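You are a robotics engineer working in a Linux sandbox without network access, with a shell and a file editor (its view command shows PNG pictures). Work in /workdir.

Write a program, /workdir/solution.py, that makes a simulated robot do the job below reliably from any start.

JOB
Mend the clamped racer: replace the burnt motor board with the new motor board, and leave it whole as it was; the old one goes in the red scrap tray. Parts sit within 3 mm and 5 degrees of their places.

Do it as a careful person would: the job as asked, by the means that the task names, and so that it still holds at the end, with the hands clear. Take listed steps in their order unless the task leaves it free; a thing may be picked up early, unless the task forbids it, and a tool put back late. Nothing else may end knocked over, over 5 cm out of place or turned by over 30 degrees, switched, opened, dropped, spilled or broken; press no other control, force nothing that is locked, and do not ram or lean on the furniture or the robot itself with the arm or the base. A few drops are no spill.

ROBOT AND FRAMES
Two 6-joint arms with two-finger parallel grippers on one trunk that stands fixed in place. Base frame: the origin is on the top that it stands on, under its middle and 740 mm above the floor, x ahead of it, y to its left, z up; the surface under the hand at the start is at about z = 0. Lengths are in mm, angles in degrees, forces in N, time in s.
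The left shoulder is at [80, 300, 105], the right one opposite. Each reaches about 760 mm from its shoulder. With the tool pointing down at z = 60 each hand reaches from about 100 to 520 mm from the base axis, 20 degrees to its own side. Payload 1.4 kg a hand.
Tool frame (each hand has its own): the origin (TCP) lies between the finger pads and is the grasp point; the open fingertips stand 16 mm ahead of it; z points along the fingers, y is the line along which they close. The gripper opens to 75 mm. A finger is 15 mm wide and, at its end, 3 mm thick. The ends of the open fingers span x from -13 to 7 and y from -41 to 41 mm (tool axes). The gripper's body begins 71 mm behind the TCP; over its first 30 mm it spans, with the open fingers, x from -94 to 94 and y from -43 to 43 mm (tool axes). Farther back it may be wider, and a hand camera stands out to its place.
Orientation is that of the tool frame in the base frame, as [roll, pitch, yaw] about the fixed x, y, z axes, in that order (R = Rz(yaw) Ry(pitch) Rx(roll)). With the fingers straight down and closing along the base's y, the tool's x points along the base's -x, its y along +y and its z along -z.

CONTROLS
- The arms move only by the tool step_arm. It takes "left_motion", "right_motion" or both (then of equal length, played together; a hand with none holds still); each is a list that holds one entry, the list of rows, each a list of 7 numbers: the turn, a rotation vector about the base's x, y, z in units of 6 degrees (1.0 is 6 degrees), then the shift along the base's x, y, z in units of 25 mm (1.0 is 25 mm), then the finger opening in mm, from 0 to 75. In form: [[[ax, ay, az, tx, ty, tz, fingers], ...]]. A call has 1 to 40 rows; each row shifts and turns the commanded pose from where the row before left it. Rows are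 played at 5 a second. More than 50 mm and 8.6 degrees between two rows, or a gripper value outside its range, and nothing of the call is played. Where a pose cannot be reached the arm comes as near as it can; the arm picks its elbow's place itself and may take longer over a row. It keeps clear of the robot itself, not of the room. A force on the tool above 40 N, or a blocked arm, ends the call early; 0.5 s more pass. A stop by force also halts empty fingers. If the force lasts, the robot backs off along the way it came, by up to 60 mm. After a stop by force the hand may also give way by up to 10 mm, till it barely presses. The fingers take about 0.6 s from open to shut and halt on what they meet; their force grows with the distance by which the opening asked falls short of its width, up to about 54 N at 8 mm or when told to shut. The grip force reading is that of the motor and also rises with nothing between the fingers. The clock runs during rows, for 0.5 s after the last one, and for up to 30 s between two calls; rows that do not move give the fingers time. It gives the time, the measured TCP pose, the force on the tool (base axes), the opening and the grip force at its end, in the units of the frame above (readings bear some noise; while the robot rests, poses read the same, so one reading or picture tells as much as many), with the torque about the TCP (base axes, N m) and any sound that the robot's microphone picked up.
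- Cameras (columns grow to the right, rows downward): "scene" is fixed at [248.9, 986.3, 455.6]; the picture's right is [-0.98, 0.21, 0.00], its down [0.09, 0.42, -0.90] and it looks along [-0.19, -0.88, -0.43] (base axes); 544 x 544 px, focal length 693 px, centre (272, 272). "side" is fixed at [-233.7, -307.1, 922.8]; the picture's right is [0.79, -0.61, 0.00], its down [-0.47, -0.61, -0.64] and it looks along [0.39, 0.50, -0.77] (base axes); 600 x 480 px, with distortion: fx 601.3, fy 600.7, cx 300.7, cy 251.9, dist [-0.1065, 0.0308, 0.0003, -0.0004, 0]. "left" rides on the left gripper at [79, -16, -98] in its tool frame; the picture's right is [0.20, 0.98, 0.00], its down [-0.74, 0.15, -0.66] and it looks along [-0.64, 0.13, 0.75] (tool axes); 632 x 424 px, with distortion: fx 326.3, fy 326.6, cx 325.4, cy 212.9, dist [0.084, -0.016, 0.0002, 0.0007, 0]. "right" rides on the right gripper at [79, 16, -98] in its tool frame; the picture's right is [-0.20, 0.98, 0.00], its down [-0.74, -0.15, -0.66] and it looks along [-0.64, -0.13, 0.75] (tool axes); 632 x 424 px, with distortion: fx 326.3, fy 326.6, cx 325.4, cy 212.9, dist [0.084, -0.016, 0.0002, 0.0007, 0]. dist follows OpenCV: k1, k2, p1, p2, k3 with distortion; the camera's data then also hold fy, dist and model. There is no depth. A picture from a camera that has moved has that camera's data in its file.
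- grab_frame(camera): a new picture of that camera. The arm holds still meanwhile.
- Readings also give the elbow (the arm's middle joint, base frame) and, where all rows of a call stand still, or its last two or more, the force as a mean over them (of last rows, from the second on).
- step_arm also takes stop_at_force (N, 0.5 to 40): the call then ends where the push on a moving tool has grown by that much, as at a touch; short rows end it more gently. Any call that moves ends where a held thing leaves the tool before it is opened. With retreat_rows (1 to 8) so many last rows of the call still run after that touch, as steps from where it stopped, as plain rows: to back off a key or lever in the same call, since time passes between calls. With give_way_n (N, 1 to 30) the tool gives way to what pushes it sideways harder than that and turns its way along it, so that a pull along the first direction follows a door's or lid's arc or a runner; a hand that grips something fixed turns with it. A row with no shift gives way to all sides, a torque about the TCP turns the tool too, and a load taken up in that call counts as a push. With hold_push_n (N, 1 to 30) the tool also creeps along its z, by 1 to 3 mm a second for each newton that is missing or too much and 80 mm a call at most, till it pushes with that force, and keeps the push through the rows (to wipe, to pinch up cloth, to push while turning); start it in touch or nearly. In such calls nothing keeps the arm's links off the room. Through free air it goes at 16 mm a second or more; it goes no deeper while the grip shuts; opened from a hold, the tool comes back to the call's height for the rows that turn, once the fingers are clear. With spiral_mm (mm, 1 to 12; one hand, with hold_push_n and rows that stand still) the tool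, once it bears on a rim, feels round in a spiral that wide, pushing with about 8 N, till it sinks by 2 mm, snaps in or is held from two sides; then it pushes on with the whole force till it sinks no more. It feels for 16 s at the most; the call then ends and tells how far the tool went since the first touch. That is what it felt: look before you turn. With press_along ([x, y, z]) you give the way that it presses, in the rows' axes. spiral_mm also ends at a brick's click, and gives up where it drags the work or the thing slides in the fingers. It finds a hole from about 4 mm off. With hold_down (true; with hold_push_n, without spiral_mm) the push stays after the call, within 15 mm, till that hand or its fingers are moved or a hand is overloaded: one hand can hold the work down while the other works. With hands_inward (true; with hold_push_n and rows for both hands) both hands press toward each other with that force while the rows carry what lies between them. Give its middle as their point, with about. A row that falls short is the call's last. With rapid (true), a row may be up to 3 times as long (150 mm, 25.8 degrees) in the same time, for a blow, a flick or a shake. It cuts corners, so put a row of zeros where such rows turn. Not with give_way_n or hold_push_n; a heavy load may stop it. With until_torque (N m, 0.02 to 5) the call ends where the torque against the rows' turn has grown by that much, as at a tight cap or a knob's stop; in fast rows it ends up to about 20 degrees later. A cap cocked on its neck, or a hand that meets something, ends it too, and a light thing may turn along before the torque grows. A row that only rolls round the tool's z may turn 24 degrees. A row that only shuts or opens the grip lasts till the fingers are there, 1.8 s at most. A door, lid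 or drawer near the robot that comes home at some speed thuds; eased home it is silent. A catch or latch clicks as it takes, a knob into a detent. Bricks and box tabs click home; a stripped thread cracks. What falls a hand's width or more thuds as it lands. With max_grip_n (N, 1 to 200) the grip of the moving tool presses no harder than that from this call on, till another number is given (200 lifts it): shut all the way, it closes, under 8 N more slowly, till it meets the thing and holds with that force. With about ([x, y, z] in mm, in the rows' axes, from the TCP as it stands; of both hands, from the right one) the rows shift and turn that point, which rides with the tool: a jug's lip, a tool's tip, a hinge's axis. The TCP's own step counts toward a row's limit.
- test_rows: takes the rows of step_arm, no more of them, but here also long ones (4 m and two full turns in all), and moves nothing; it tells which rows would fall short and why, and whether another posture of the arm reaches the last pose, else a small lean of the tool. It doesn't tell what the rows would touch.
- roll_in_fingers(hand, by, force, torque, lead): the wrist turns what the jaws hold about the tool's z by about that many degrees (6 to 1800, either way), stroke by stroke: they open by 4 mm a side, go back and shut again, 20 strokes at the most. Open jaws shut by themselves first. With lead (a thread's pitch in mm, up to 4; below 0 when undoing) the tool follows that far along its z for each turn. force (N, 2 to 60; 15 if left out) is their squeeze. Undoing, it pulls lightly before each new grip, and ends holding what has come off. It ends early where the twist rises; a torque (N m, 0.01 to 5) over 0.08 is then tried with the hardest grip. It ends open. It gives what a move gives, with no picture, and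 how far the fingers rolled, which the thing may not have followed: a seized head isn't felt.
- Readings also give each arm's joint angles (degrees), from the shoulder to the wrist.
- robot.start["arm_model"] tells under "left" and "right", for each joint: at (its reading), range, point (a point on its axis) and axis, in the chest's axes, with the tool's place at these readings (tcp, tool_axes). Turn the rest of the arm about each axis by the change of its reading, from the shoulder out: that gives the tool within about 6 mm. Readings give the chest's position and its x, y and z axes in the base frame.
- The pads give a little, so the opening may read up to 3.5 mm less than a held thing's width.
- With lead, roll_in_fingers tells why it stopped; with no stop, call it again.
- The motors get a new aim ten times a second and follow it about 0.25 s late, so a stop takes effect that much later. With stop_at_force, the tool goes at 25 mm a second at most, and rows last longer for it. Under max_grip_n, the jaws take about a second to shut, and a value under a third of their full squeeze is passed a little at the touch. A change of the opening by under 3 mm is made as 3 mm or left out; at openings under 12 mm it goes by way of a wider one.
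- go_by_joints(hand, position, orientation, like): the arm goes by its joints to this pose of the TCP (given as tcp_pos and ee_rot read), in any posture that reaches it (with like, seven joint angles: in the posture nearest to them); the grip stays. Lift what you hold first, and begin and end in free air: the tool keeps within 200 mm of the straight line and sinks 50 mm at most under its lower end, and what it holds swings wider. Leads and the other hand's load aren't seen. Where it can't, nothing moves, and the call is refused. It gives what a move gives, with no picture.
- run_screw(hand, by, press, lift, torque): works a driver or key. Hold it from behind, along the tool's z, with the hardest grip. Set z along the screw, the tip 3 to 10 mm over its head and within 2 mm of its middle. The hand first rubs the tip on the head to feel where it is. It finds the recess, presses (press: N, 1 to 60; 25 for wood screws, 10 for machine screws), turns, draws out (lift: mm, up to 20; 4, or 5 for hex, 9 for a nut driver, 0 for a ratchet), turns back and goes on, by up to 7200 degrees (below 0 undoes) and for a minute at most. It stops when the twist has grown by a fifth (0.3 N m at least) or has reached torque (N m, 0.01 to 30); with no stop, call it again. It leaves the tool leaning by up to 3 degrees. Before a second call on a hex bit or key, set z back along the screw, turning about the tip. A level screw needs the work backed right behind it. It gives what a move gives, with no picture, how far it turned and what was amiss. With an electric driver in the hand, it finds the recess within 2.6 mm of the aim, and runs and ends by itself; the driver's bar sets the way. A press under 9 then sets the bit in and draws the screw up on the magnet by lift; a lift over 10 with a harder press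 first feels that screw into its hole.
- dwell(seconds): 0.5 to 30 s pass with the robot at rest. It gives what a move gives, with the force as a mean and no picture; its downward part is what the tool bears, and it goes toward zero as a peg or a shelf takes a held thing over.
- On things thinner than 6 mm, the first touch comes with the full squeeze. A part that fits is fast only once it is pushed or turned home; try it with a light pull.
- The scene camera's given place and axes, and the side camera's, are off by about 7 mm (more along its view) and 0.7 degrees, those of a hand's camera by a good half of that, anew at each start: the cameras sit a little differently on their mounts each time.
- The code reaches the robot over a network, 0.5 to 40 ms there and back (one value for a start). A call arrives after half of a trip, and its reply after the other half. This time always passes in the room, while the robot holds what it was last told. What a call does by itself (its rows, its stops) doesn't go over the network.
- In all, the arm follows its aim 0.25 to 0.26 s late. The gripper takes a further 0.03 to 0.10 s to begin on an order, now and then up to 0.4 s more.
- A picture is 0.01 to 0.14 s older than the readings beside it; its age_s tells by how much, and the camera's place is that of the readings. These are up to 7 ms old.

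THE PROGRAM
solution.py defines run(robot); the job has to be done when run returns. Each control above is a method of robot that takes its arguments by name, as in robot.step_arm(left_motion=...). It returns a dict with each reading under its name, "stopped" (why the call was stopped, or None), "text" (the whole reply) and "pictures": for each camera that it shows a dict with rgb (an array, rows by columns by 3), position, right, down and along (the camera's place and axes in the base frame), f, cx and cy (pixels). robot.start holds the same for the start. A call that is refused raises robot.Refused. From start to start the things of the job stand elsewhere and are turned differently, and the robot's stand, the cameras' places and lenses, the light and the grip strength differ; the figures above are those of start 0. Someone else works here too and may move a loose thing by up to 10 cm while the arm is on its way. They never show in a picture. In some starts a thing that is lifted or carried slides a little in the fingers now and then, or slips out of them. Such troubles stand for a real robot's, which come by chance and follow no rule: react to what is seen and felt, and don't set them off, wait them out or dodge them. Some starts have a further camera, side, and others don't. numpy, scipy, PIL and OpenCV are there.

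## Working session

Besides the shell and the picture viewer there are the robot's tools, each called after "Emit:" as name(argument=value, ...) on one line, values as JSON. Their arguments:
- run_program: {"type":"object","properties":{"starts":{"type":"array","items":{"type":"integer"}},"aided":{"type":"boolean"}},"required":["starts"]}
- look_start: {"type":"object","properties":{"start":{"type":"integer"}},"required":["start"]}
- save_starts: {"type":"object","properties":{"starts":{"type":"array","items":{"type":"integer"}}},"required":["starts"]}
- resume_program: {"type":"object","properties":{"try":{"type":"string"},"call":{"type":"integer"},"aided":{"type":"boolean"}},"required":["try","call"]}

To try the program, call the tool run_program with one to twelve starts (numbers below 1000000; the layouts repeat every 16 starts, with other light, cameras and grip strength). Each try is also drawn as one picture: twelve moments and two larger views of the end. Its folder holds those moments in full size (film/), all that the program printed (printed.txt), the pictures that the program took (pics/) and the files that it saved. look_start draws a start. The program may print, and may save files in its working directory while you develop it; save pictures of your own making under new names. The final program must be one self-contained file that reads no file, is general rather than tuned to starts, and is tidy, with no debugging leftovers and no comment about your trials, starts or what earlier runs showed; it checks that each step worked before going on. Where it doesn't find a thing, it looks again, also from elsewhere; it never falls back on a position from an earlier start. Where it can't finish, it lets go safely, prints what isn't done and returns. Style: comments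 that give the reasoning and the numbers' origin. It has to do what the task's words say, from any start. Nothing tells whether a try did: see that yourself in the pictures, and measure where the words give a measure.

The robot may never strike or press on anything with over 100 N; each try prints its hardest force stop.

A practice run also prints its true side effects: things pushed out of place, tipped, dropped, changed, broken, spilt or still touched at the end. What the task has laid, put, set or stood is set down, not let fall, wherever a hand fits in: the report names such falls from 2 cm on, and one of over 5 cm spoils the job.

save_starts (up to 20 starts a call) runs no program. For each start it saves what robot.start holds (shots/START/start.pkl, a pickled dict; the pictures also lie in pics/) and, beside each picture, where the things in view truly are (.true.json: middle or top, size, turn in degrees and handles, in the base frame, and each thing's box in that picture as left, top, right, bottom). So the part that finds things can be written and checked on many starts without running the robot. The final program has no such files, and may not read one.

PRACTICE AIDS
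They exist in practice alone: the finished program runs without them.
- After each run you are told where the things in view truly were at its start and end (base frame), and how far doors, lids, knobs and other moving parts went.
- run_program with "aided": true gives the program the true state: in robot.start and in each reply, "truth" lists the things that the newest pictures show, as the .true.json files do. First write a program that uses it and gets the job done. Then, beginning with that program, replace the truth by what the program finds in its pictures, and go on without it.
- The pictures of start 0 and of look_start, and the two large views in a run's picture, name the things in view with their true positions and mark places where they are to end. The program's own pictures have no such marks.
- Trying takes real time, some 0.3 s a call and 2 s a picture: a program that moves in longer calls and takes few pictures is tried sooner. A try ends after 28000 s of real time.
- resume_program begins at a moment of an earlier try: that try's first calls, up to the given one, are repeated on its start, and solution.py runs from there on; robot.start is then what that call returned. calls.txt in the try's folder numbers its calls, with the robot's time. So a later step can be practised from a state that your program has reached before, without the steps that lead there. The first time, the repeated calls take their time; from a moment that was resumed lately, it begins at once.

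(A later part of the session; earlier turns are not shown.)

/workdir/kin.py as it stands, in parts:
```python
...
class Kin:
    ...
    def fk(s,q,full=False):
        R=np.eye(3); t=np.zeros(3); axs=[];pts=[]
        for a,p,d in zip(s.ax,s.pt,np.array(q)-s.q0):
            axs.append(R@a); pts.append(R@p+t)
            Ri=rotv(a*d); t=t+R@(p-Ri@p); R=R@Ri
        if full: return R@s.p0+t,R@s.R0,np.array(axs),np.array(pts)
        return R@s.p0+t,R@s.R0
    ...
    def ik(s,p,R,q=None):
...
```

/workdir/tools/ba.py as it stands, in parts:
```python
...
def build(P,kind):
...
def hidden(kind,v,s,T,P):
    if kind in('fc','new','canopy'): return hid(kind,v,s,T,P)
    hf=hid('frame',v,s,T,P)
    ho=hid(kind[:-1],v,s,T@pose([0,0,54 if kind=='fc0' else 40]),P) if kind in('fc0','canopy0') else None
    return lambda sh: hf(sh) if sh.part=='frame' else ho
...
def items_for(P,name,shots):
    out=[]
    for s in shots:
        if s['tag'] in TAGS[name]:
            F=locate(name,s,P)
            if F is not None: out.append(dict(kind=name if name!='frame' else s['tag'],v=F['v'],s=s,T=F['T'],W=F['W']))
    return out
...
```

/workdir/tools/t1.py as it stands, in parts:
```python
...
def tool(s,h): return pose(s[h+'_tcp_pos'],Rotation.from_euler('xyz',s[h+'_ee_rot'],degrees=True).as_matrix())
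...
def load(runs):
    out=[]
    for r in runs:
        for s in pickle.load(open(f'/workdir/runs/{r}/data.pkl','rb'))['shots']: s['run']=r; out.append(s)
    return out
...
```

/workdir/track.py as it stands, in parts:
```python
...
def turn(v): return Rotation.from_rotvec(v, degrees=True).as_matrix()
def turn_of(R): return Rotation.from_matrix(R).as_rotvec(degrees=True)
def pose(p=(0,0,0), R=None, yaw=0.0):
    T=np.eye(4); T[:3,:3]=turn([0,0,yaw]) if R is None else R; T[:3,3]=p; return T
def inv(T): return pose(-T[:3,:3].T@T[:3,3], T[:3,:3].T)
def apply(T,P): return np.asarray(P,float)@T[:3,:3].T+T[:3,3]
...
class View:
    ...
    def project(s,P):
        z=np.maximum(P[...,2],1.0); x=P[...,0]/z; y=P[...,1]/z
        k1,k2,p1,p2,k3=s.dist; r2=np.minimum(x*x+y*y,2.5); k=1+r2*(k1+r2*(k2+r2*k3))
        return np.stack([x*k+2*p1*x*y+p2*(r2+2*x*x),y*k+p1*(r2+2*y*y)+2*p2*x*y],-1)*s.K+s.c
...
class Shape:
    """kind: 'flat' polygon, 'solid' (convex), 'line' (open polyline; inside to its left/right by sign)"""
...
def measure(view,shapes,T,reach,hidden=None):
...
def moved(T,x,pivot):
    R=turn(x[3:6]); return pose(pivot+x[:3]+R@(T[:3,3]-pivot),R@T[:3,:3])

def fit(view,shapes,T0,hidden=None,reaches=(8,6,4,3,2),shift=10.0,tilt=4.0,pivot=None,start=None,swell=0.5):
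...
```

```bash
cd /workdir; python3 - <<'EOF'
import pickle
P=pickle.load(open('P.pkl','rb'))
f=P['frame']
for k in('tip','head','tail'): f[k]+=1.65
f.update(cx=0,ox=0,xf=-58,xr=58)
pickle.dump(P,open('P.pkl','wb'))
EOF
time python3 tools/ba.py frame frame 2>&1 | grep -v "^[3-6] " | tail -5 | sed 's/np.float64//g'; python3 tools/t1.py frame 52 73; python3 -c "
import cv2; im=cv2.imread('/tmp/m.png'); cv2.imwrite('/tmp/m.png',cv2.resize(im[:640],None,fx=0.7,fy=0.7,interpolation=cv2.INTER_AREA))"
```

```text
2 76 rms 0.233 frac 0.91 step 0.02
2 76 rms 0.233 frac 0.91 step 0.01
{'frame.tip': '-55.13±0.10', 'frame.head': '-45.77±0.06', 'frame.wing': '6.78±0.07', 'frame.shaft': '2.35±0.04', 'frame.tail': '-37.78±0.06', 'frame.ox': '0.37±0.07', 'frame.aw': '6.61±0.03', 'frame.az0': '35.14±0.07', 'frame.az1': '39.88±0.05', 'frame.rb': '3.04±0.03', 'frame.mx': '71.95±0.09', 'frame.my': '85.97±0.10', 'frame.mz': '56.45±0.05', 'frame.m0': '6.73±0.03', 'frame.m1': '11.83±0.03', 'frame.mw': '2.38±0.02', 'frame.cx': '0.02±0.03'}
[(30, (0.71)), (40, (0.33)), (50, (0.55)), (52, (0.43)), (57, (0.68)), (59, (0.41)), (66, (0.6)), (67, (0.42)), (68, (0.67)), (69, (0.7)), (73, (0.31))]
swell {'arm': (0.04), 'green_': (nan), 'ongreen_': (nan), 'orange': (-0.11), 'rib': (-0.04), 'white': (-0.01)}
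real	0m58.560s
user	0m57.693s
sys	0m0.946s
```

View /tmp/m.png

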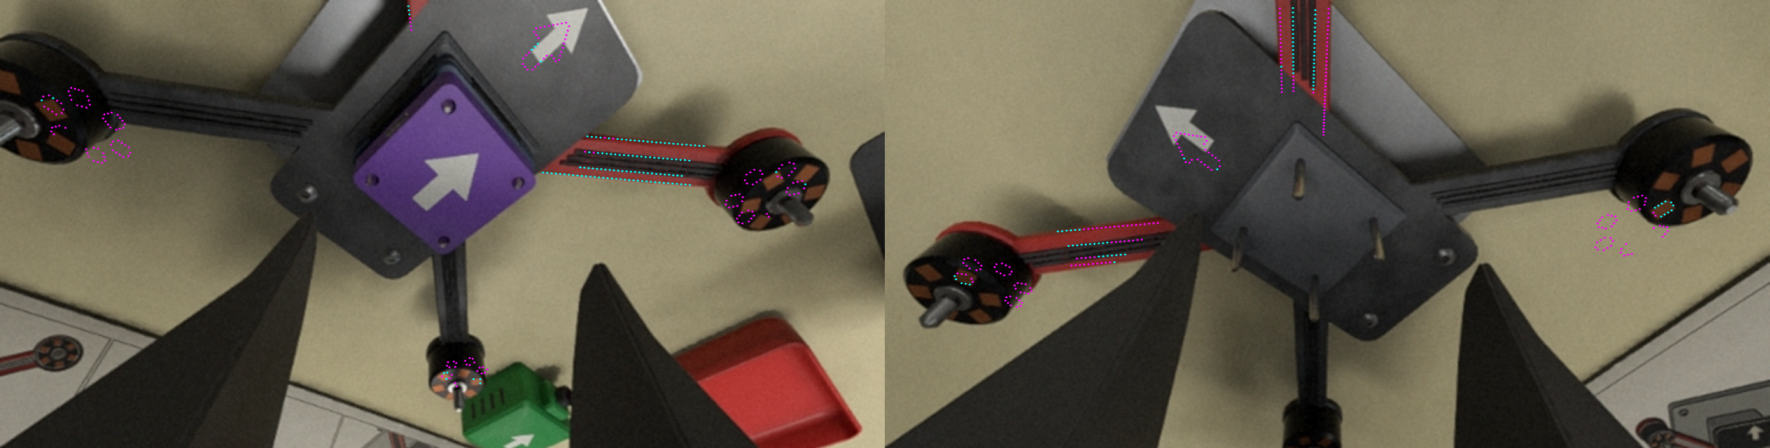

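```bash
cd /workdir; cat > tools/armerr.py <<'EOF'
import sys; sys.path.insert(0,'/workdir'); sys.path.insert(0,'/workdir/tools')
from ba import *
from kin import Kin
from scipy.optimize import least_squares
P=pickle.load(open('P.pkl','rb'))
for run in ('010_start3','010_start1'):
    D=pickle.load(open(f'runs/{run}/data.pkl','rb')); K=Kin(D['start'],'left')
    items=[]
    for name in ('frame','fc','canopy'):
        for it in items_for(P,name,[s for s in D['shots'] if name=='frame' or s['tag']==name]):
            S=build(P,it['kind'])
            for r in ((8,6,4),(3,2,2)):
                F=fit(it['v'],S,it['T'],hidden(it['kind'],it['v'],it['s'],it['T'],P),reaches=r); it['T']=F['T']
            if F['frac']>0.82:
                Tt=tool(it['s'],'left'); q=K.ik(Tt[:3,3],Tt[:3,:3],np.array(it['s']['left_joint angles'])[[0,1,3,4,5,6]])[0]
                items.append((it,F,q,inv(Tt)@it['v'].place,name))
    def res(x,full=False):
        out=[]
        for it,F,q,C,name in items:
            p,R=K.fk(q+x[:6]); cam=pose(p,R)@pose(x[6:9],turn(x[9:12]))@C
            W=cam@F['T']; W0=it['W']
            if name=='fc': W0=pose([*x[12:14],0],yaw=x[14])@W0 if 0 else W0@pose([*x[12:14],0],yaw=x[14])
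            if name=='canopy': W0=W0@pose([*x[15:17],0],yaw=x[17])
            c=np.array([0,0,60 if name=='frame' else 10 if name=='fc' else 36])
            out.append(np.r_[apply(W,c)-apply(W0,c),turn_of(W[:3,:3]@W0[:3,:3].T)])
        out=np.array(out)
        return out if full else np.r_[out.ravel(),x[:6]/3,x[6:9]/4,x[9:12]/0.4,x[12:]/0.4]
    x=least_squares(res,np.zeros(18),loss='soft_l1').x
    R=res(x,True); print(run,x[:6],x[6:9],x[9:12],'raw rms',np.sqrt((res(x*0,True)**2).mean(0)),'rms',np.sqrt((R**2).mean(0)))
    if run=='010_start3':
        for (it,F,q,C,name),r in list(zip(items,R))[::2]: print(it['s']['tag'].ljust(8),q.round(0),r)
EOF
python3 tools/armerr.py
```

```text
010_start3 [-1.77  1.05 -2.02  3.16  0.39 -1.41] [-4.34  3.15  8.72] [ 0.16 -0.56  0.  ] raw rms [ 8.5  10.97  4.15  1.71  1.02  0.38] rms [0.63 0.92 0.71 0.34 0.27 0.23]
canopy0  [ 60.   1. 103.  77.  89.  59.] [-0.62 -1.75  0.68  0.04  0.06  0.04]
canopy0  [57. 11. 93. 75. 90.  8.] [-0.23 -0.53 -0.17 -0.23 -0.13 -0.24]
canopy0  [ 68.   2. 104.  74.  90. -82.] [ 0.14 -1.67  1.67 -0.42  0.01 -0.13]
canopy0  [ 50.   2. 104.  74.  90.  90.] [1.42 0.26 0.62 0.02 0.11 0.42]
canopy0  [ 52.   8. 101.  71.  90.  52.] [-0.3  -0.48 -0.51 -0.15  0.09 -0.13]
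fc0      [52.  7. 96. 76. 90. 52.] [-0.29  1.32 -0.34 -0.76  0.37 -0.2 ]
fc0      [ 63.  11.  98.  71.  90. -27.] [-0.45  0.24  0.05 -1.09  0.28 -0.01]
fc0      [ 50.   2. 106.  72.  90.  85.] [ 0.97  0.73  1.   -0.41 -0.03  0.2 ]
fc0      [ 52.   9. 107.  64.  90.  52.] [ 0.02 -0.51 -0.45 -0.82  0.49 -0.13]
burnt0   [57. 11. 98. 70. 90. 12.] [-0.59 -0.57 -0.1  -0.12 -0.02 -0.15]
burnt0   [57. 11. 99. 70. 90. 16.] [0.68 0.66 0.44 0.06 0.16 0.3 ]
burnt0   [ 51.   7. 104.  69.  90.  53.] [-0.38 -0.76  0.11 -0.01  0.06 -0.16]
bare     [ 59.   1. 102.  77.  90.  59.] [-0.88 -1.79  0.62  0.12  0.08 -0.01]
bare     [57. 11. 93. 75. 90.  8.] [-0.34 -0.32  0.11 -0.21 -0.11 -0.15]
bare     [ 68.   2. 103.  75.  90. -82.] [-0.49 -0.98  1.43 -0.45  0.04 -0.05]
bare     [51.  7. 99. 75. 90. 53.] [-0.17 -0.12  0.   -0.02  0.01 -0.09]
bare     [ 59.  12. 100.  68.  90.  -1.] [-0.51 -0.68 -0.14 -0.15  0.06 -0.16]
bare     [ 59.  11. 100.  68.  90.  -2.] [ 0.91  0.39 -0.14 -0.1   0.12  0.4 ]
bare     [ 56.   4. 108.  68.  90.  56.] [-0.22 -2.22  0.52 -0.15  0.29  0.06]
fc       [ 22.  -7. 129.  57.  90.  22.] [-0.34  0.85 -0.05  0.14 -0.07  0.1 ]
fc       [ 22.  -6. 129.  57.  90.  21.] [-0.4   1.52  0.34  0.17 -0.14  0.26]
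canopy   [  7.   1. 113.  65.  90.  57.] [-0.06  1.65 -1.04  0.16  0.47  0.4 ]
canopy   [  7.   2. 113.  65.  90.  48.] [-0.92  0.35 -1.15  0.17  0.37 -0.14]
canopy   [ 21.   5. 110.  65.  90. -39.] [-0.49 -0.26 -1.01  0.38  0.25 -0.11]
canopy   [ 20.   4. 111.  65.  90. -32.] [-0.11  1.06 -1.23  0.45  0.08  0.46]
canopy   [ 13.   2. 115.  63.  90.  13.] [ 0.15 -0.65 -0.85  0.38  0.73  0.3 ]
010_start1 [-1.69  1.54 -2.54  3.79  1.16 -0.31] [-5.57 -0.38 18.98] [-0.17 -0.38  0.01] raw rms [ 9.51  9.62 14.21  2.8   1.27  1.26] rms [0.57 1.19 1.05 0.36 0.41 0.19]
```

```bash
cd /workdir; cat >> models.py <<'EOF'
def finger(p,gap=75):
    S=[]
    for s in (1,-1):
        m=lambda pts:[(x,s*(gap/2+d),z) for x,d,z in pts]
        S.append(Shape(m([(7,0,16),(7,p['t0'],16),(7,p['tk'],p['zk']),(7,p['tb'],-36),(7,0,-36)]),'dark',sides=[0,1,2]))
        if gap>50: S.append(Shape(m([(7,0,16),(p['xf'],0,p['zf']),(p['xb'],0,-15),(7,0,-15)]),'dark',sides=[0,1]))
    return S
EOF
cat > tools/baf.py <<'EOF'
import sys; sys.path.insert(0,'/workdir'); sys.path.insert(0,'/workdir/tools')
import ba as B
from ba import *
P=pickle.load(open('P.pkl','rb')); P['finger']['xb']=-33
B.build=lambda P,kind: finger(P['finger'],kind); B.hidden=lambda *a:None
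def loc(s,T0=None):
    v=View(s['pic']); h=s['cam']; C=inv(v.place)@tool(s,h); S=finger(P['finger'],s[h+'_finger_gap'])
    F=fit(v,S,C,reaches=(30,25,20,12,8,5,3,2),shift=6,tilt=0.4,pivot=(0,0,0),start=T0)
    return v,C,F
if __name__=='__main__':
  groups=[]
  for r in ('009_start8','009_start13','009_start5','009_start3'):
    for h in ('left','right'):
        S=[s for s in load([r]) if s['tag']=='fing' and s['cam']==h][:4]
        v,C,F=loc(S[0]); groups.append([r,h,C,F['T'],[(View(s['pic']),s[h+'_finger_gap']) for s in S]])
  from scipy.optimize import least_squares
  names='t0 tk zk tb xf zf xb'.split()
  x=np.r_[[P['finger'][a] for a in names],np.concatenate([np.r_[ (g[3]@inv(g[2]))[:3,3],turn_of((g[3]@inv(g[2]))[:3,:3])] for g in groups])]
  def unpack(x): return {**P['finger'],**dict(zip(names,x))},[moved(g[2],x[7+6*k:13+6*k],np.zeros(3)) for k,g in enumerate(groups)]
  for reach in (8,5,3,2,2):
    p,Ts=unpack(x); obs=[]
    for k,g in enumerate(groups):
        for v,gap in g[4]: obs.append((k,v,gap,measure(v,finger(p,gap),Ts[k],reach)))
    def res(x):
        p,Ts=unpack(x); out=[]
        for k,v,gap,M in obs:
            S=finger(p,gap)
            for m in M:
                X=S[m['k']].points; X=X[m['i']]*(1-m['t'][:,None])+X[m['j']]*m['t'][:,None]
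                out.append(((m['uv']-v.project(apply(Ts[k],X)))*m['n']).sum(1)*np.sqrt(m['w']))
        return np.r_[np.concatenate(out),(x[7:].reshape(-1,6)/[6,6,6,.4,.4,.4]).ravel()]
    R=least_squares(res,x,loss='cauchy',f_scale=0.5,max_nfev=8); x=R.x; print(reach,np.median(np.abs(R.fun)),dict(zip(names,x[:7].round(2).tolist())))
  p,Ts=unpack(x); P['finger']=p; pickle.dump(P,open('P.pkl','wb'))
  for g,T,xx in zip(groups,Ts,x[7:].reshape(-1,6)): print(g[0],g[1],'cam in tool',inv(T)[:3,3]-inv(g[2])[:3,3],xx[3:])
  for r in ('009_start8','009_start13','009_start5','009_start3','010_start3','010_start1'):
    for h in ('left','right'):
      out=[]
      for s in load([r]):
        if s['cam']==h and s[h+'_finger_gap']>70:
            v,C,F=loc(s); out.append(np.r_[inv(F['T'])[:3,3]-inv(C)[:3,3],F['frac'],(inv(C)@F['T'])[:3,:3]@[0,0,16]+(inv(C)@F['T'])[:3,3]])
      out=np.array(out); g=out[:,3]>0.75; print(r,h,len(out),g.sum(),np.median(out[g],0),out[g].std(0))
EOF
python3 tools/baf.py
```

```text
8 0.16685031830297678 {'t0': 2.62, 'tk': 7.37, 'zk': -10.33, 'tb': 18.19, 'xf': -5.13, 'zf': 16.94, 'xb': -30.89}
5 0.10893050357158755 {'t0': 2.74, 'tk': 7.54, 'zk': -11.04, 'tb': 17.97, 'xf': -4.93, 'zf': 15.98, 'xb': -28.84}
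3 0.10329918879525271 {'t0': 2.76, 'tk': 7.54, 'zk': -11.01, 'tb': 17.97, 'xf': -4.86, 'zf': 15.99, 'xb': -29.02}
2 0.10408234304951977 {'t0': 2.76, 'tk': 7.54, 'zk': -11.01, 'tb': 17.97, 'xf': -4.85, 'zf': 16.0, 'xb': -29.01}
2 0.10432990049380932 {'t0': 2.76, 'tk': 7.54, 'zk': -11.01, 'tb': 17.97, 'xf': -4.85, 'zf': 16.0, 'xb': -29.01}
009_start8 left cam in tool [3.5  1.31 7.44] [ 0.05  0.04 -0.29]
009_start8 right cam in tool [ 1.73 -3.44  3.61] [-0.45  0.14 -0.19]
009_start13 left cam in tool [ 4.87 -0.57  2.77] [-0.05 -0.13 -0.02]
009_start13 right cam in tool [ 5.26  3.3  -5.06] [ 0.18 -0.01 -0.01]
009_start5 left cam in tool [-2.22 -1.2   8.23] [-0.18 -0.29  0.12]
009_start5 right cam in tool [-3.99 -2.91  2.92] [-0.14  0.01 -0.3 ]
009_start3 left cam in tool [-4.93  4.02  3.86] [ 0.27 -0.07  0.49]
009_start3 right cam in tool [ 7.47  5.38 -5.17] [0.16 0.18 0.27]
009_start8 left 1 1 [ 3.46  0.97  7.33  0.96 -3.4  -1.22  8.75] [0. 0. 0. 0. 0. 0. 0.]
009_start8 right 4 4 [ 1.91 -3.64  3.81  0.78 -2.38  3.61 11.79] [0.1  0.13 0.28 0.09 0.1  0.08 0.21]
009_start13 left 1 1 [ 4.94 -0.48  2.65  0.96 -5.06  0.29 13.29] [0. 0. 0. 0. 0. 0. 0.]
009_start13 right 4 4 [ 4.98  2.86 -4.82  0.86 -4.54 -2.74 21.14] [0.1  0.24 0.17 0.05 0.18 0.24 0.12]
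009_start5 left 1 1 [-2.16 -0.96  8.22  0.96  1.79  0.64  7.57] [0. 0. 0. 0. 0. 0. 0.]
009_start5 right 4 4 [-4.1  -2.85  3.28  0.81  4.3   3.12 12.89] [0.1  0.08 0.19 0.08 0.23 0.14 0.07]
009_start3 left 1 1 [-5.1   4.24  3.84  0.97  5.43 -4.18 12.37] [0. 0. 0. 0. 0. 0. 0.]
009_start3 right 4 1 [ 7.47  5.29 -5.32  0.95 -7.22 -4.82 21.59] [0. 0. 0. 0. 0. 0. 0.]
010_start3 left 54 50 [-3.71  4.88  3.99  0.91  4.07 -4.84 12.25] [0.58 0.48 0.17 0.07 0.61 0.47 0.16]
010_start3 right 9 9 [ 7.79  5.16 -5.29  0.96 -7.53 -4.7  21.5 ] [0.35 0.23 0.19 0.01 0.39 0.26 0.22]
010_start1 left 54 43 [-6.    0.93 12.61  0.88  5.96 -1.37  3.4 ] [0.6  0.49 0.24 0.06 0.52 0.47 0.22]
010_start1 right 9 9 [ 5.31  2.49 -6.43  0.96 -5.33 -2.21 22.48] [0.27 0.31 0.16 0.   0.29 0.34 0.16]
```

```bash
cd /workdir; ls; cat kin.py; cat dev.py; cat track.py
```

```text
P.pkl
__pycache__
dev.py
kin.py
models.py
pics
runs
shots
solution.py
start0
tools
track.py
vis0.py
import numpy as np
from scipy.spatial.transform import Rotation as Rot
def rotv(v): return Rot.from_rotvec(v, degrees=True).as_matrix()
def Rz(a): return rotv([0,0,a])
def Ry(a): return rotv([0,a,0])
def Rx(a): return rotv([a,0,0])
def down(yaw=0, pitch=0, roll=0):
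    """yaw: direction in which the camera looks; pitch>0: fingers lean that way"""
    return Rz(yaw) @ Rx(roll) @ Ry(180-pitch)
J=[0,1,3,4,5,6]
class Kin:
    def __init__(s, start, h):
        m=start['arm_model'][h]; c=np.array(start['chest position'])
        s.q0=np.array(m['at'])[J]; s.ax=np.array(m['axis'])[J]; s.ax/=np.linalg.norm(s.ax,axis=1)[:,None]
        s.pt=np.array(m['point'])[J]+c; s.rng=np.array(m['range'])[J]
        s.p0=np.array(m['tcp'])+c; s.R0=Rot.from_matrix(np.array(m['tool_axes']).T).as_matrix()
    def fk(s,q,full=False):
        R=np.eye(3); t=np.zeros(3); axs=[];pts=[]
        for a,p,d in zip(s.ax,s.pt,np.array(q)-s.q0):
            axs.append(R@a); pts.append(R@p+t)
            Ri=rotv(a*d); t=t+R@(p-Ri@p); R=R@Ri
        if full: return R@s.p0+t,R@s.R0,np.array(axs),np.array(pts)
        return R@s.p0+t,R@s.R0
    def jac(s,q):
        p,R,a,pt=s.fk(q,True)
        return p,R,np.vstack([np.cross(a,p-pt).T*np.pi/180,a.T])
    def ik(s,p,R,q=None):
        if q is None:
            q=s.q0.copy(); d=p-s.pt[0]; a=np.degrees(np.arctan2(d[1],d[0])); q[0]=a*s.ax[0][2]
            yaw=np.degrees(np.arctan2(-R[1,0],-R[0,0])); q[5]=((yaw-a+180)%360-180)*s.ax[5][2]
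        q=np.array(q,float)
        for i in range(40):
            p1,R1,Jm=s.jac(q); e=np.r_[p-p1,Rot.from_matrix(R@R1.T).as_rotvec(degrees=True)]
            if np.abs(e).max()<0.02: break
            W=np.array([1,1,1,3,3,3.]); A=Jm*W[:,None]
            dq=np.linalg.solve(A.T@A+0.05*np.eye(6),A.T@(e*W)); dq*=min(1,20/np.abs(dq).max())
            q=np.clip(q+dq,s.rng[:,0],s.rng[:,1])
        return q,np.linalg.norm(e[:3]),np.linalg.norm(e[3:])
import os, sys, time, pickle
import numpy as np
from kin import *
np.set_printoptions(precision=1, suppress=True, linewidth=200)
def pose(r, h):
    return np.array(r[h+'_tcp_pos'], float), Rot.from_euler('xyz', r[h+'_ee_rot'], degrees=True).as_matrix()
def rvec(R): return Rot.from_matrix(R).as_rotvec(degrees=True)
class Dev:
    def __init__(s, robot):
        s.robot=robot; s.r=robot.start; s.g={h:75 for h in('left','right')}; s.shots=[]; s.log=[]
    def pose(s,h): return pose(s.r,h)
    def rows(s,h,rows,**kw):
        rows=[[float(x) for x in r] for r in rows]
        s.r=s.robot.step_arm(**{h+'_motion':[rows]},**kw)
        s.log.append((h,rows,kw,{k:v for k,v in s.r.items() if k!='pictures'}))
        return s.r
    def say(s,h,tag=''):
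        r=s.r; p,R=s.pose(h)
        extra=[l for l in r['text'].split('\n') if not l.startswith(('left_','right_','time_s','chest','left joints','right joints'))]
        print(tag,'t',r['time_s'],p,rvec(R@down().T),'F',r[h+'_wrist_force'],'M',r[h+'_moment'],'gap',r[h+'_finger_gap'],r[h+'_gripper_force'],r['stopped'] or '',extra or '')
    def rel(s,h,dp,rv=(0,0,0),g=None,step=30,n=None,tail=0,**kw):
        if g is not None: s.g[h]=g
        dp=np.array(dp,float); rv=np.array(rv,float)
        n=n or int(max(1,np.ceil(np.linalg.norm(dp)/step),np.ceil(np.linalg.norm(rv)/7)))
        return s.rows(h,[[*(rv/n/6),*(dp/n/25),s.g[h]]]*n+[[0]*6+[s.g[h]]]*tail,**kw)
    def move(s,h,p,R,g=None,**kw):
        p0,R0=s.pose(h)
        s.rel(h,np.array(p)-p0,rvec(R@R0.T),g,**kw); s.say(h,f'move {np.array(p,float)}')
    def grip(s,h,g,**kw):
        s.rel(h,[0,0,0],g=g,n=1,tail=2,**kw); s.say(h,f'grip {g}')
    def shot(s,c,tag=''):
        r=s.robot.grab_frame(camera=c)
        if not s.shots: print(r.keys(), r['text'])
        s.r={**s.r,**r}
        d={k:v for k,v in s.r.items() if k!='pictures'}; d['pic']=r['pictures'][c]; d['tag']=tag; d['cam']=c
        s.shots.append(d); return d
    def save(s):
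        pickle.dump(dict(shots=s.shots,log=s.log,start={k:v for k,v in s.robot.start.items()}),open('data.pkl','wb'))
    def truth(s,name):
        t=s.r['truth']; t=t['things'] if isinstance(t,dict) else t
        for x in t:
            if x['name']==name: return x
    def tell(s):
        t=s.r['truth']; t=t['things'] if isinstance(t,dict) else t
        for x in t:
            if 'board' in x['name'] or 'drone' in x['name'] or 'contr' in x['name'] or x['name'] not in('leaflet','glue gun','duct tape','scrap tray','red scrap tray'): print('   ',x)
import numpy as np, cv2
from scipy.spatial.transform import Rotation
from scipy.ndimage import gaussian_filter1d

def turn(v): return Rotation.from_rotvec(v, degrees=True).as_matrix()
def turn_of(R): return Rotation.from_matrix(R).as_rotvec(degrees=True)
def pose(p=(0,0,0), R=None, yaw=0.0):
    T=np.eye(4); T[:3,:3]=turn([0,0,yaw]) if R is None else R; T[:3,3]=p; return T
def inv(T): return pose(-T[:3,:3].T@T[:3,3], T[:3,:3].T)
def apply(T,P): return np.asarray(P,float)@T[:3,:3].T+T[:3,3]
def yaw_of(T): return float(np.degrees(np.arctan2(T[1,0]-T[0,1],T[0,0]+T[1,1])))

HUES={'red':(2,16,0.40),'orange':(20,14,0.45),'green':(128,42,0.22),'blue':(220,26,0.28),'purple':(280,32,0.22)}
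MIX={'red':(1,-1.15,0),'orange':(1,-0.3,-0.7),'green':(-1,1,0),'blue':(-1,0,1),'purple':(0.5,-1,0.5),
     'white':(0.5,0.5,0),'dark':(-0.33,-0.33,-0.33),'hole':(0,0,-1), 'ongreen':(0.6,0,0.4),'onpurple':(0,1,0)}
def likeness(rgb,colour):
    hsv=cv2.cvtColor(np.ascontiguousarray(rgb,np.float32).reshape(-1,1,3),cv2.COLOR_RGB2HSV).reshape(rgb.shape)
    mid,width,sat=HUES[colour]
    off=np.abs((hsv[...,0]-mid+180)%360-180)
    chroma=hsv[...,1]*hsv[...,2]/(hsv[...,2]+8)
    return np.clip((width-off)/8+0.5,0,1)*np.clip((chroma-sat)/0.12+0.5,0,1)*np.clip((hsv[...,2]-16)/10,0,1)

class View:
    def __init__(s,pic):
        s.rgb=np.asarray(pic['rgb'],np.float32)
        s.K=np.array([pic['f'],pic.get('fy',pic['f'])],float); s.c=np.array([pic['cx'],pic['cy']],float)
        s.dist=np.array(pic.get('dist',np.zeros(5)),float)
        R=Rotation.from_matrix(np.array([pic['right'],pic['down'],pic['along']],float).T).as_matrix()
        s.place=pose(pic['position'],R)
    def project(s,P):
        z=np.maximum(P[...,2],1.0); x=P[...,0]/z; y=P[...,1]/z
        k1,k2,p1,p2,k3=s.dist; r2=np.minimum(x*x+y*y,2.5); k=1+r2*(k1+r2*(k2+r2*k3))
        return np.stack([x*k+2*p1*x*y+p2*(r2+2*x*x),y*k+p1*(r2+2*y*y)+2*p2*x*y],-1)*s.K+s.c
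    def sample(s,uv,image=None):
        uv=uv.astype(np.float32)
        return cv2.remap(s.rgb if image is None else image,uv[...,0],uv[...,1],cv2.INTER_LINEAR)
    def inside(s,uv,m=0):
        h,w=s.rgb.shape[:2]
        return (uv[...,0]>=m)&(uv[...,0]<=w-1-m)&(uv[...,1]>=m)&(uv[...,1]<=h-1-m)
    def cover(s,solids,grow=3):
        mask=np.zeros(s.rgb.shape[:2],np.uint8)
        for P in solids:
            P=P[P[:,2]>5]
            if len(P)>2:
                h=cv2.convexHull((P[:,:2]/P[:,2:]).astype(np.float32),returnPoints=False).ravel()
                ring=np.concatenate([np.linspace(a,b,6) for a,b in zip(P[h],np.roll(P[h],-1,0))])
                cv2.fillPoly(mask,[np.clip(s.project(ring),-3000,3000).round().astype(np.int32)],1)
        return cv2.dilate(mask,np.ones((2*grow+1,2*grow+1),np.uint8))

class Shape:
    """kind: 'flat' polygon, 'solid' (convex), 'line' (open polyline; inside to its left/right by sign)"""
    def __init__(s,points,mix,kind='flat',inner=None,outer=None,group=None,sides=None,weight=1.0,reach=99):
        s.points=np.array(points,float); s.mix=mix; s.kind=kind; s.inner=inner; s.outer=outer; s.group=group or mix; s.sides=sides; s.weight=weight; s.reach=reach

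def outline(view,shape,T,step=3.0):
    """sample points along the shape's outline: vertex indices i,j, fraction t, picture position, inward normal"""
    P=apply(T,shape.points)
    if P[:,2].min()<10: return None
    flat=P[:,:2]/P[:,2:]
    ring=cv2.convexHull(flat.astype(np.float32),returnPoints=False).ravel() if shape.kind=='solid' else np.arange(len(P))
    nxt=np.roll(ring,-1)
    sense=np.sign(np.sum(flat[ring,0]*flat[nxt,1]-flat[ring,1]*flat[nxt,0]))
    if shape.sides is not None: ring,nxt=ring[shape.sides],nxt[shape.sides]
    length=np.linalg.norm(flat[nxt]-flat[ring],axis=1)*view.K[0]
    n=np.clip(np.round(length/step-0.5),1,80).astype(int)
    i,j=np.repeat(ring,n),np.repeat(nxt,n)
    t=np.concatenate([(np.arange(k)+1)/(k+1) for k in n])
    Q=P[i]+(P[j]-P[i])*t[:,None]
    uv=view.project(Q); d=view.project(Q+(P[j]-P[i])*0.01)-uv
    d/=np.linalg.norm(d,axis=1)[:,None]+1e-12
    return i,j,t,uv,sense*np.stack([-d[:,1],d[:,0]],1),np.repeat(np.minimum(length/n/step,1),n)

def edges(view,shape,uv,normal,reach):
    """offset along the normal to the best edge, and its trust 0..1"""
    reach=min(reach,shape.reach)
    s=np.arange(-reach-3,reach+3.01,0.5); along=np.stack([-normal[:,1],normal[:,0]],1)
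    base=uv[:,None]+s[None,:,None]*normal[:,None]
    rgb=sum(view.sample(base+k*along[:,None]) for k in (-1,0,1))/3
    v=rgb@np.array(MIX[shape.mix],np.float32)
    g=gaussian_filter1d(v,1.6,axis=1,order=1)*2
    level=gaussian_filter1d(rgb.max(2),4,axis=1)+15
    score=np.minimum(g/level,0.25+0.1*g/level)
    if shape.inner: score=score*np.roll(likeness(rgb,shape.inner),-5,1)
    if shape.outer: score=score*np.roll(likeness(rgb,shape.outer),5,1)
    peak=(g>=np.roll(g,1,1))&(g>np.roll(g,-1,1))&(np.abs(s)<=reach)
    k=np.argmax(np.where(peak,score*(1-0.5*(s/reach)**2),-1),1).clip(1,len(s)-2); r=np.arange(len(k))
    a,b,c=g[r,k-1],g[r,k],g[r,k+1]
    off=s[k]+0.5*np.clip(0.5*(a-c)/np.minimum(a-2*b+c,-1e-6),-1,1)
    return off,np.clip((score[r,k]*peak[r,k]-0.015)/0.06,0,1)

def measure(view,shapes,T,reach,hidden=None):
    out=[]
    for k,sh in enumerate(shapes):
        o=outline(view,sh,T)
        if o is None: continue
        i,j,t,uv,nrm,share=o
        ok=view.inside(uv,4)
        if hidden is not None:
            m=hidden(sh) if callable(hidden) else hidden
            ok&=view.sample(uv[None],m)[0]==0
        if not ok.any(): continue
        i,j,t,uv,nrm,share=[a[ok] for a in (i,j,t,uv,nrm,share)]
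        off,w=edges(view,sh,uv,nrm,reach)
        out.append(dict(k=k,i=i,j=j,t=t,uv=uv+off[:,None]*nrm,n=nrm,w=w,share=share*sh.weight,off=off))
    return out

def jac(view,Q,n,pivot):
    """d(normal offset)/d(shift mm, turn deg about pivot), camera axes"""
    u=view.project(Q); G=np.stack([((view.project(Q+e*0.01)-u)*n).sum(1)/0.01 for e in np.eye(3)],1)
    return u,np.hstack([G,np.cross(Q-pivot,G)*np.pi/180])

def moved(T,x,pivot):
    R=turn(x[3:6]); return pose(pivot+x[:3]+R@(T[:3,3]-pivot),R@T[:3,:3])

def fit(view,shapes,T0,hidden=None,reaches=(8,6,4,3,2),shift=10.0,tilt=4.0,pivot=None,start=None,swell=0.5):
    groups=sorted({s.group for s in shapes}); ng=len(groups)
    pivot=T0[:3,3] if pivot is None else np.asarray(pivot,float)
    L=np.diag(1/np.r_[np.ones(3)*shift,np.ones(3)*tilt,np.ones(ng)*swell]**2)
    x=np.zeros(6+ng)
    if start is not None:
        R=start[:3,:3]@T0[:3,:3].T; x[3:6]=turn_of(R); x[:3]=start[:3,3]-pivot-R@(T0[:3,3]-pivot)
    for reach in reaches:
        M=measure(view,shapes,moved(T0,x,pivot),reach,hidden)
        if not M: return None
        P=np.concatenate([shapes[m['k']].points[m['i']]*(1-m['t'][:,None])+shapes[m['k']].points[m['j']]*m['t'][:,None] for m in M])
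        uv,n,w,share=[np.concatenate([m[a] for m in M]) for a in ('uv','n','w','share')]
        G=np.eye(ng)[np.concatenate([[groups.index(shapes[m['k']].group)]*len(m['t']) for m in M])]
        for it in range(4):
            u,J=jac(view,apply(moved(T0,x,pivot),P),n,pivot+x[:3]); J=np.hstack([J,G])
            r=((uv-u)*n).sum(1)-G@x[6:]
            scale=max(0.45,reach/(3+it))
            W=w*share/(1+(r/scale)**2)**2/(2*scale)**2
            H=(J.T*W)@J+L
            x=x+np.linalg.solve(H,(J.T*W)@r-L@x)
    good=(np.abs(r)<1.0)&(w>0.2)
    return dict(T=moved(T0,x,pivot),M=M,r=r,w=w,good=good,uv=uv,u=u,frac=(good*share).sum()/share.sum(),n=(good*share).sum(),swell=dict(zip(groups,x[6:])),sd=np.sqrt(np.diag(np.linalg.inv(H)))[:6],rms=np.sqrt(np.mean(r[good]**2)) if good.any() else 9,G=G,groups=groups)

def draw(view,F,sc=2,im=None):
    if im is None: im=cv2.resize(view.rgb.astype(np.uint8),None,fx=sc,fy=sc,interpolation=cv2.INTER_CUBIC)
    if F is None: return im
    for u,g in zip(F['u'],F['good']):
        cv2.circle(im,tuple(((u+0.5)*sc*16-8).astype(int).tolist()),14,(0,255,255) if g else (255,0,255),-1,cv2.LINE_AA,4)
    return im

def search(view,T,colour,patches,z,span,yaws,res=1.0,hidden=None,size=45):
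    """T: camera<-object guess. patches: [(polygon xy, weight)] on the plane at height z"""
    half=int((span+size)/res); g=np.arange(-half,half+1)*res
    X,Y=np.meshgrid(g,g); P=apply(T,np.stack([X,Y,np.full_like(X,z)],-1)); uv=view.project(P)
    seen=(view.inside(uv)&(P[...,2]>20)).astype(np.float32)
    if hidden is not None: seen*=view.sample(uv,hidden)==0
    plane=(view.sample(uv,likeness(view.rgb,colour))-0.4)*seen
    k=int(size/res); best=[]
    for yaw in yaws:
        t=np.zeros((2*k+1,2*k+1),np.float32); R=turn([0,0,yaw])[:2,:2]
        for poly,w in patches: cv2.fillPoly(t,[((np.array(poly)[:,:2]@R.T/res+k)*16).round().astype(np.int32)],float(w),shift=4)
        c=cv2.matchTemplate(plane.astype(np.float32),cv2.GaussianBlur(t,(0,0),0.8),cv2.TM_CCORR)/(0.6*t[t>0].sum()-0.4*t[t<0].sum())
        _,v,_,(a,b)=cv2.minMaxLoc(c)
        best.append((v,T@pose([(a+k-half)*res,(b+k-half)*res,0],yaw=yaw)))
    return sorted(best,key=lambda b:-b[0])
```

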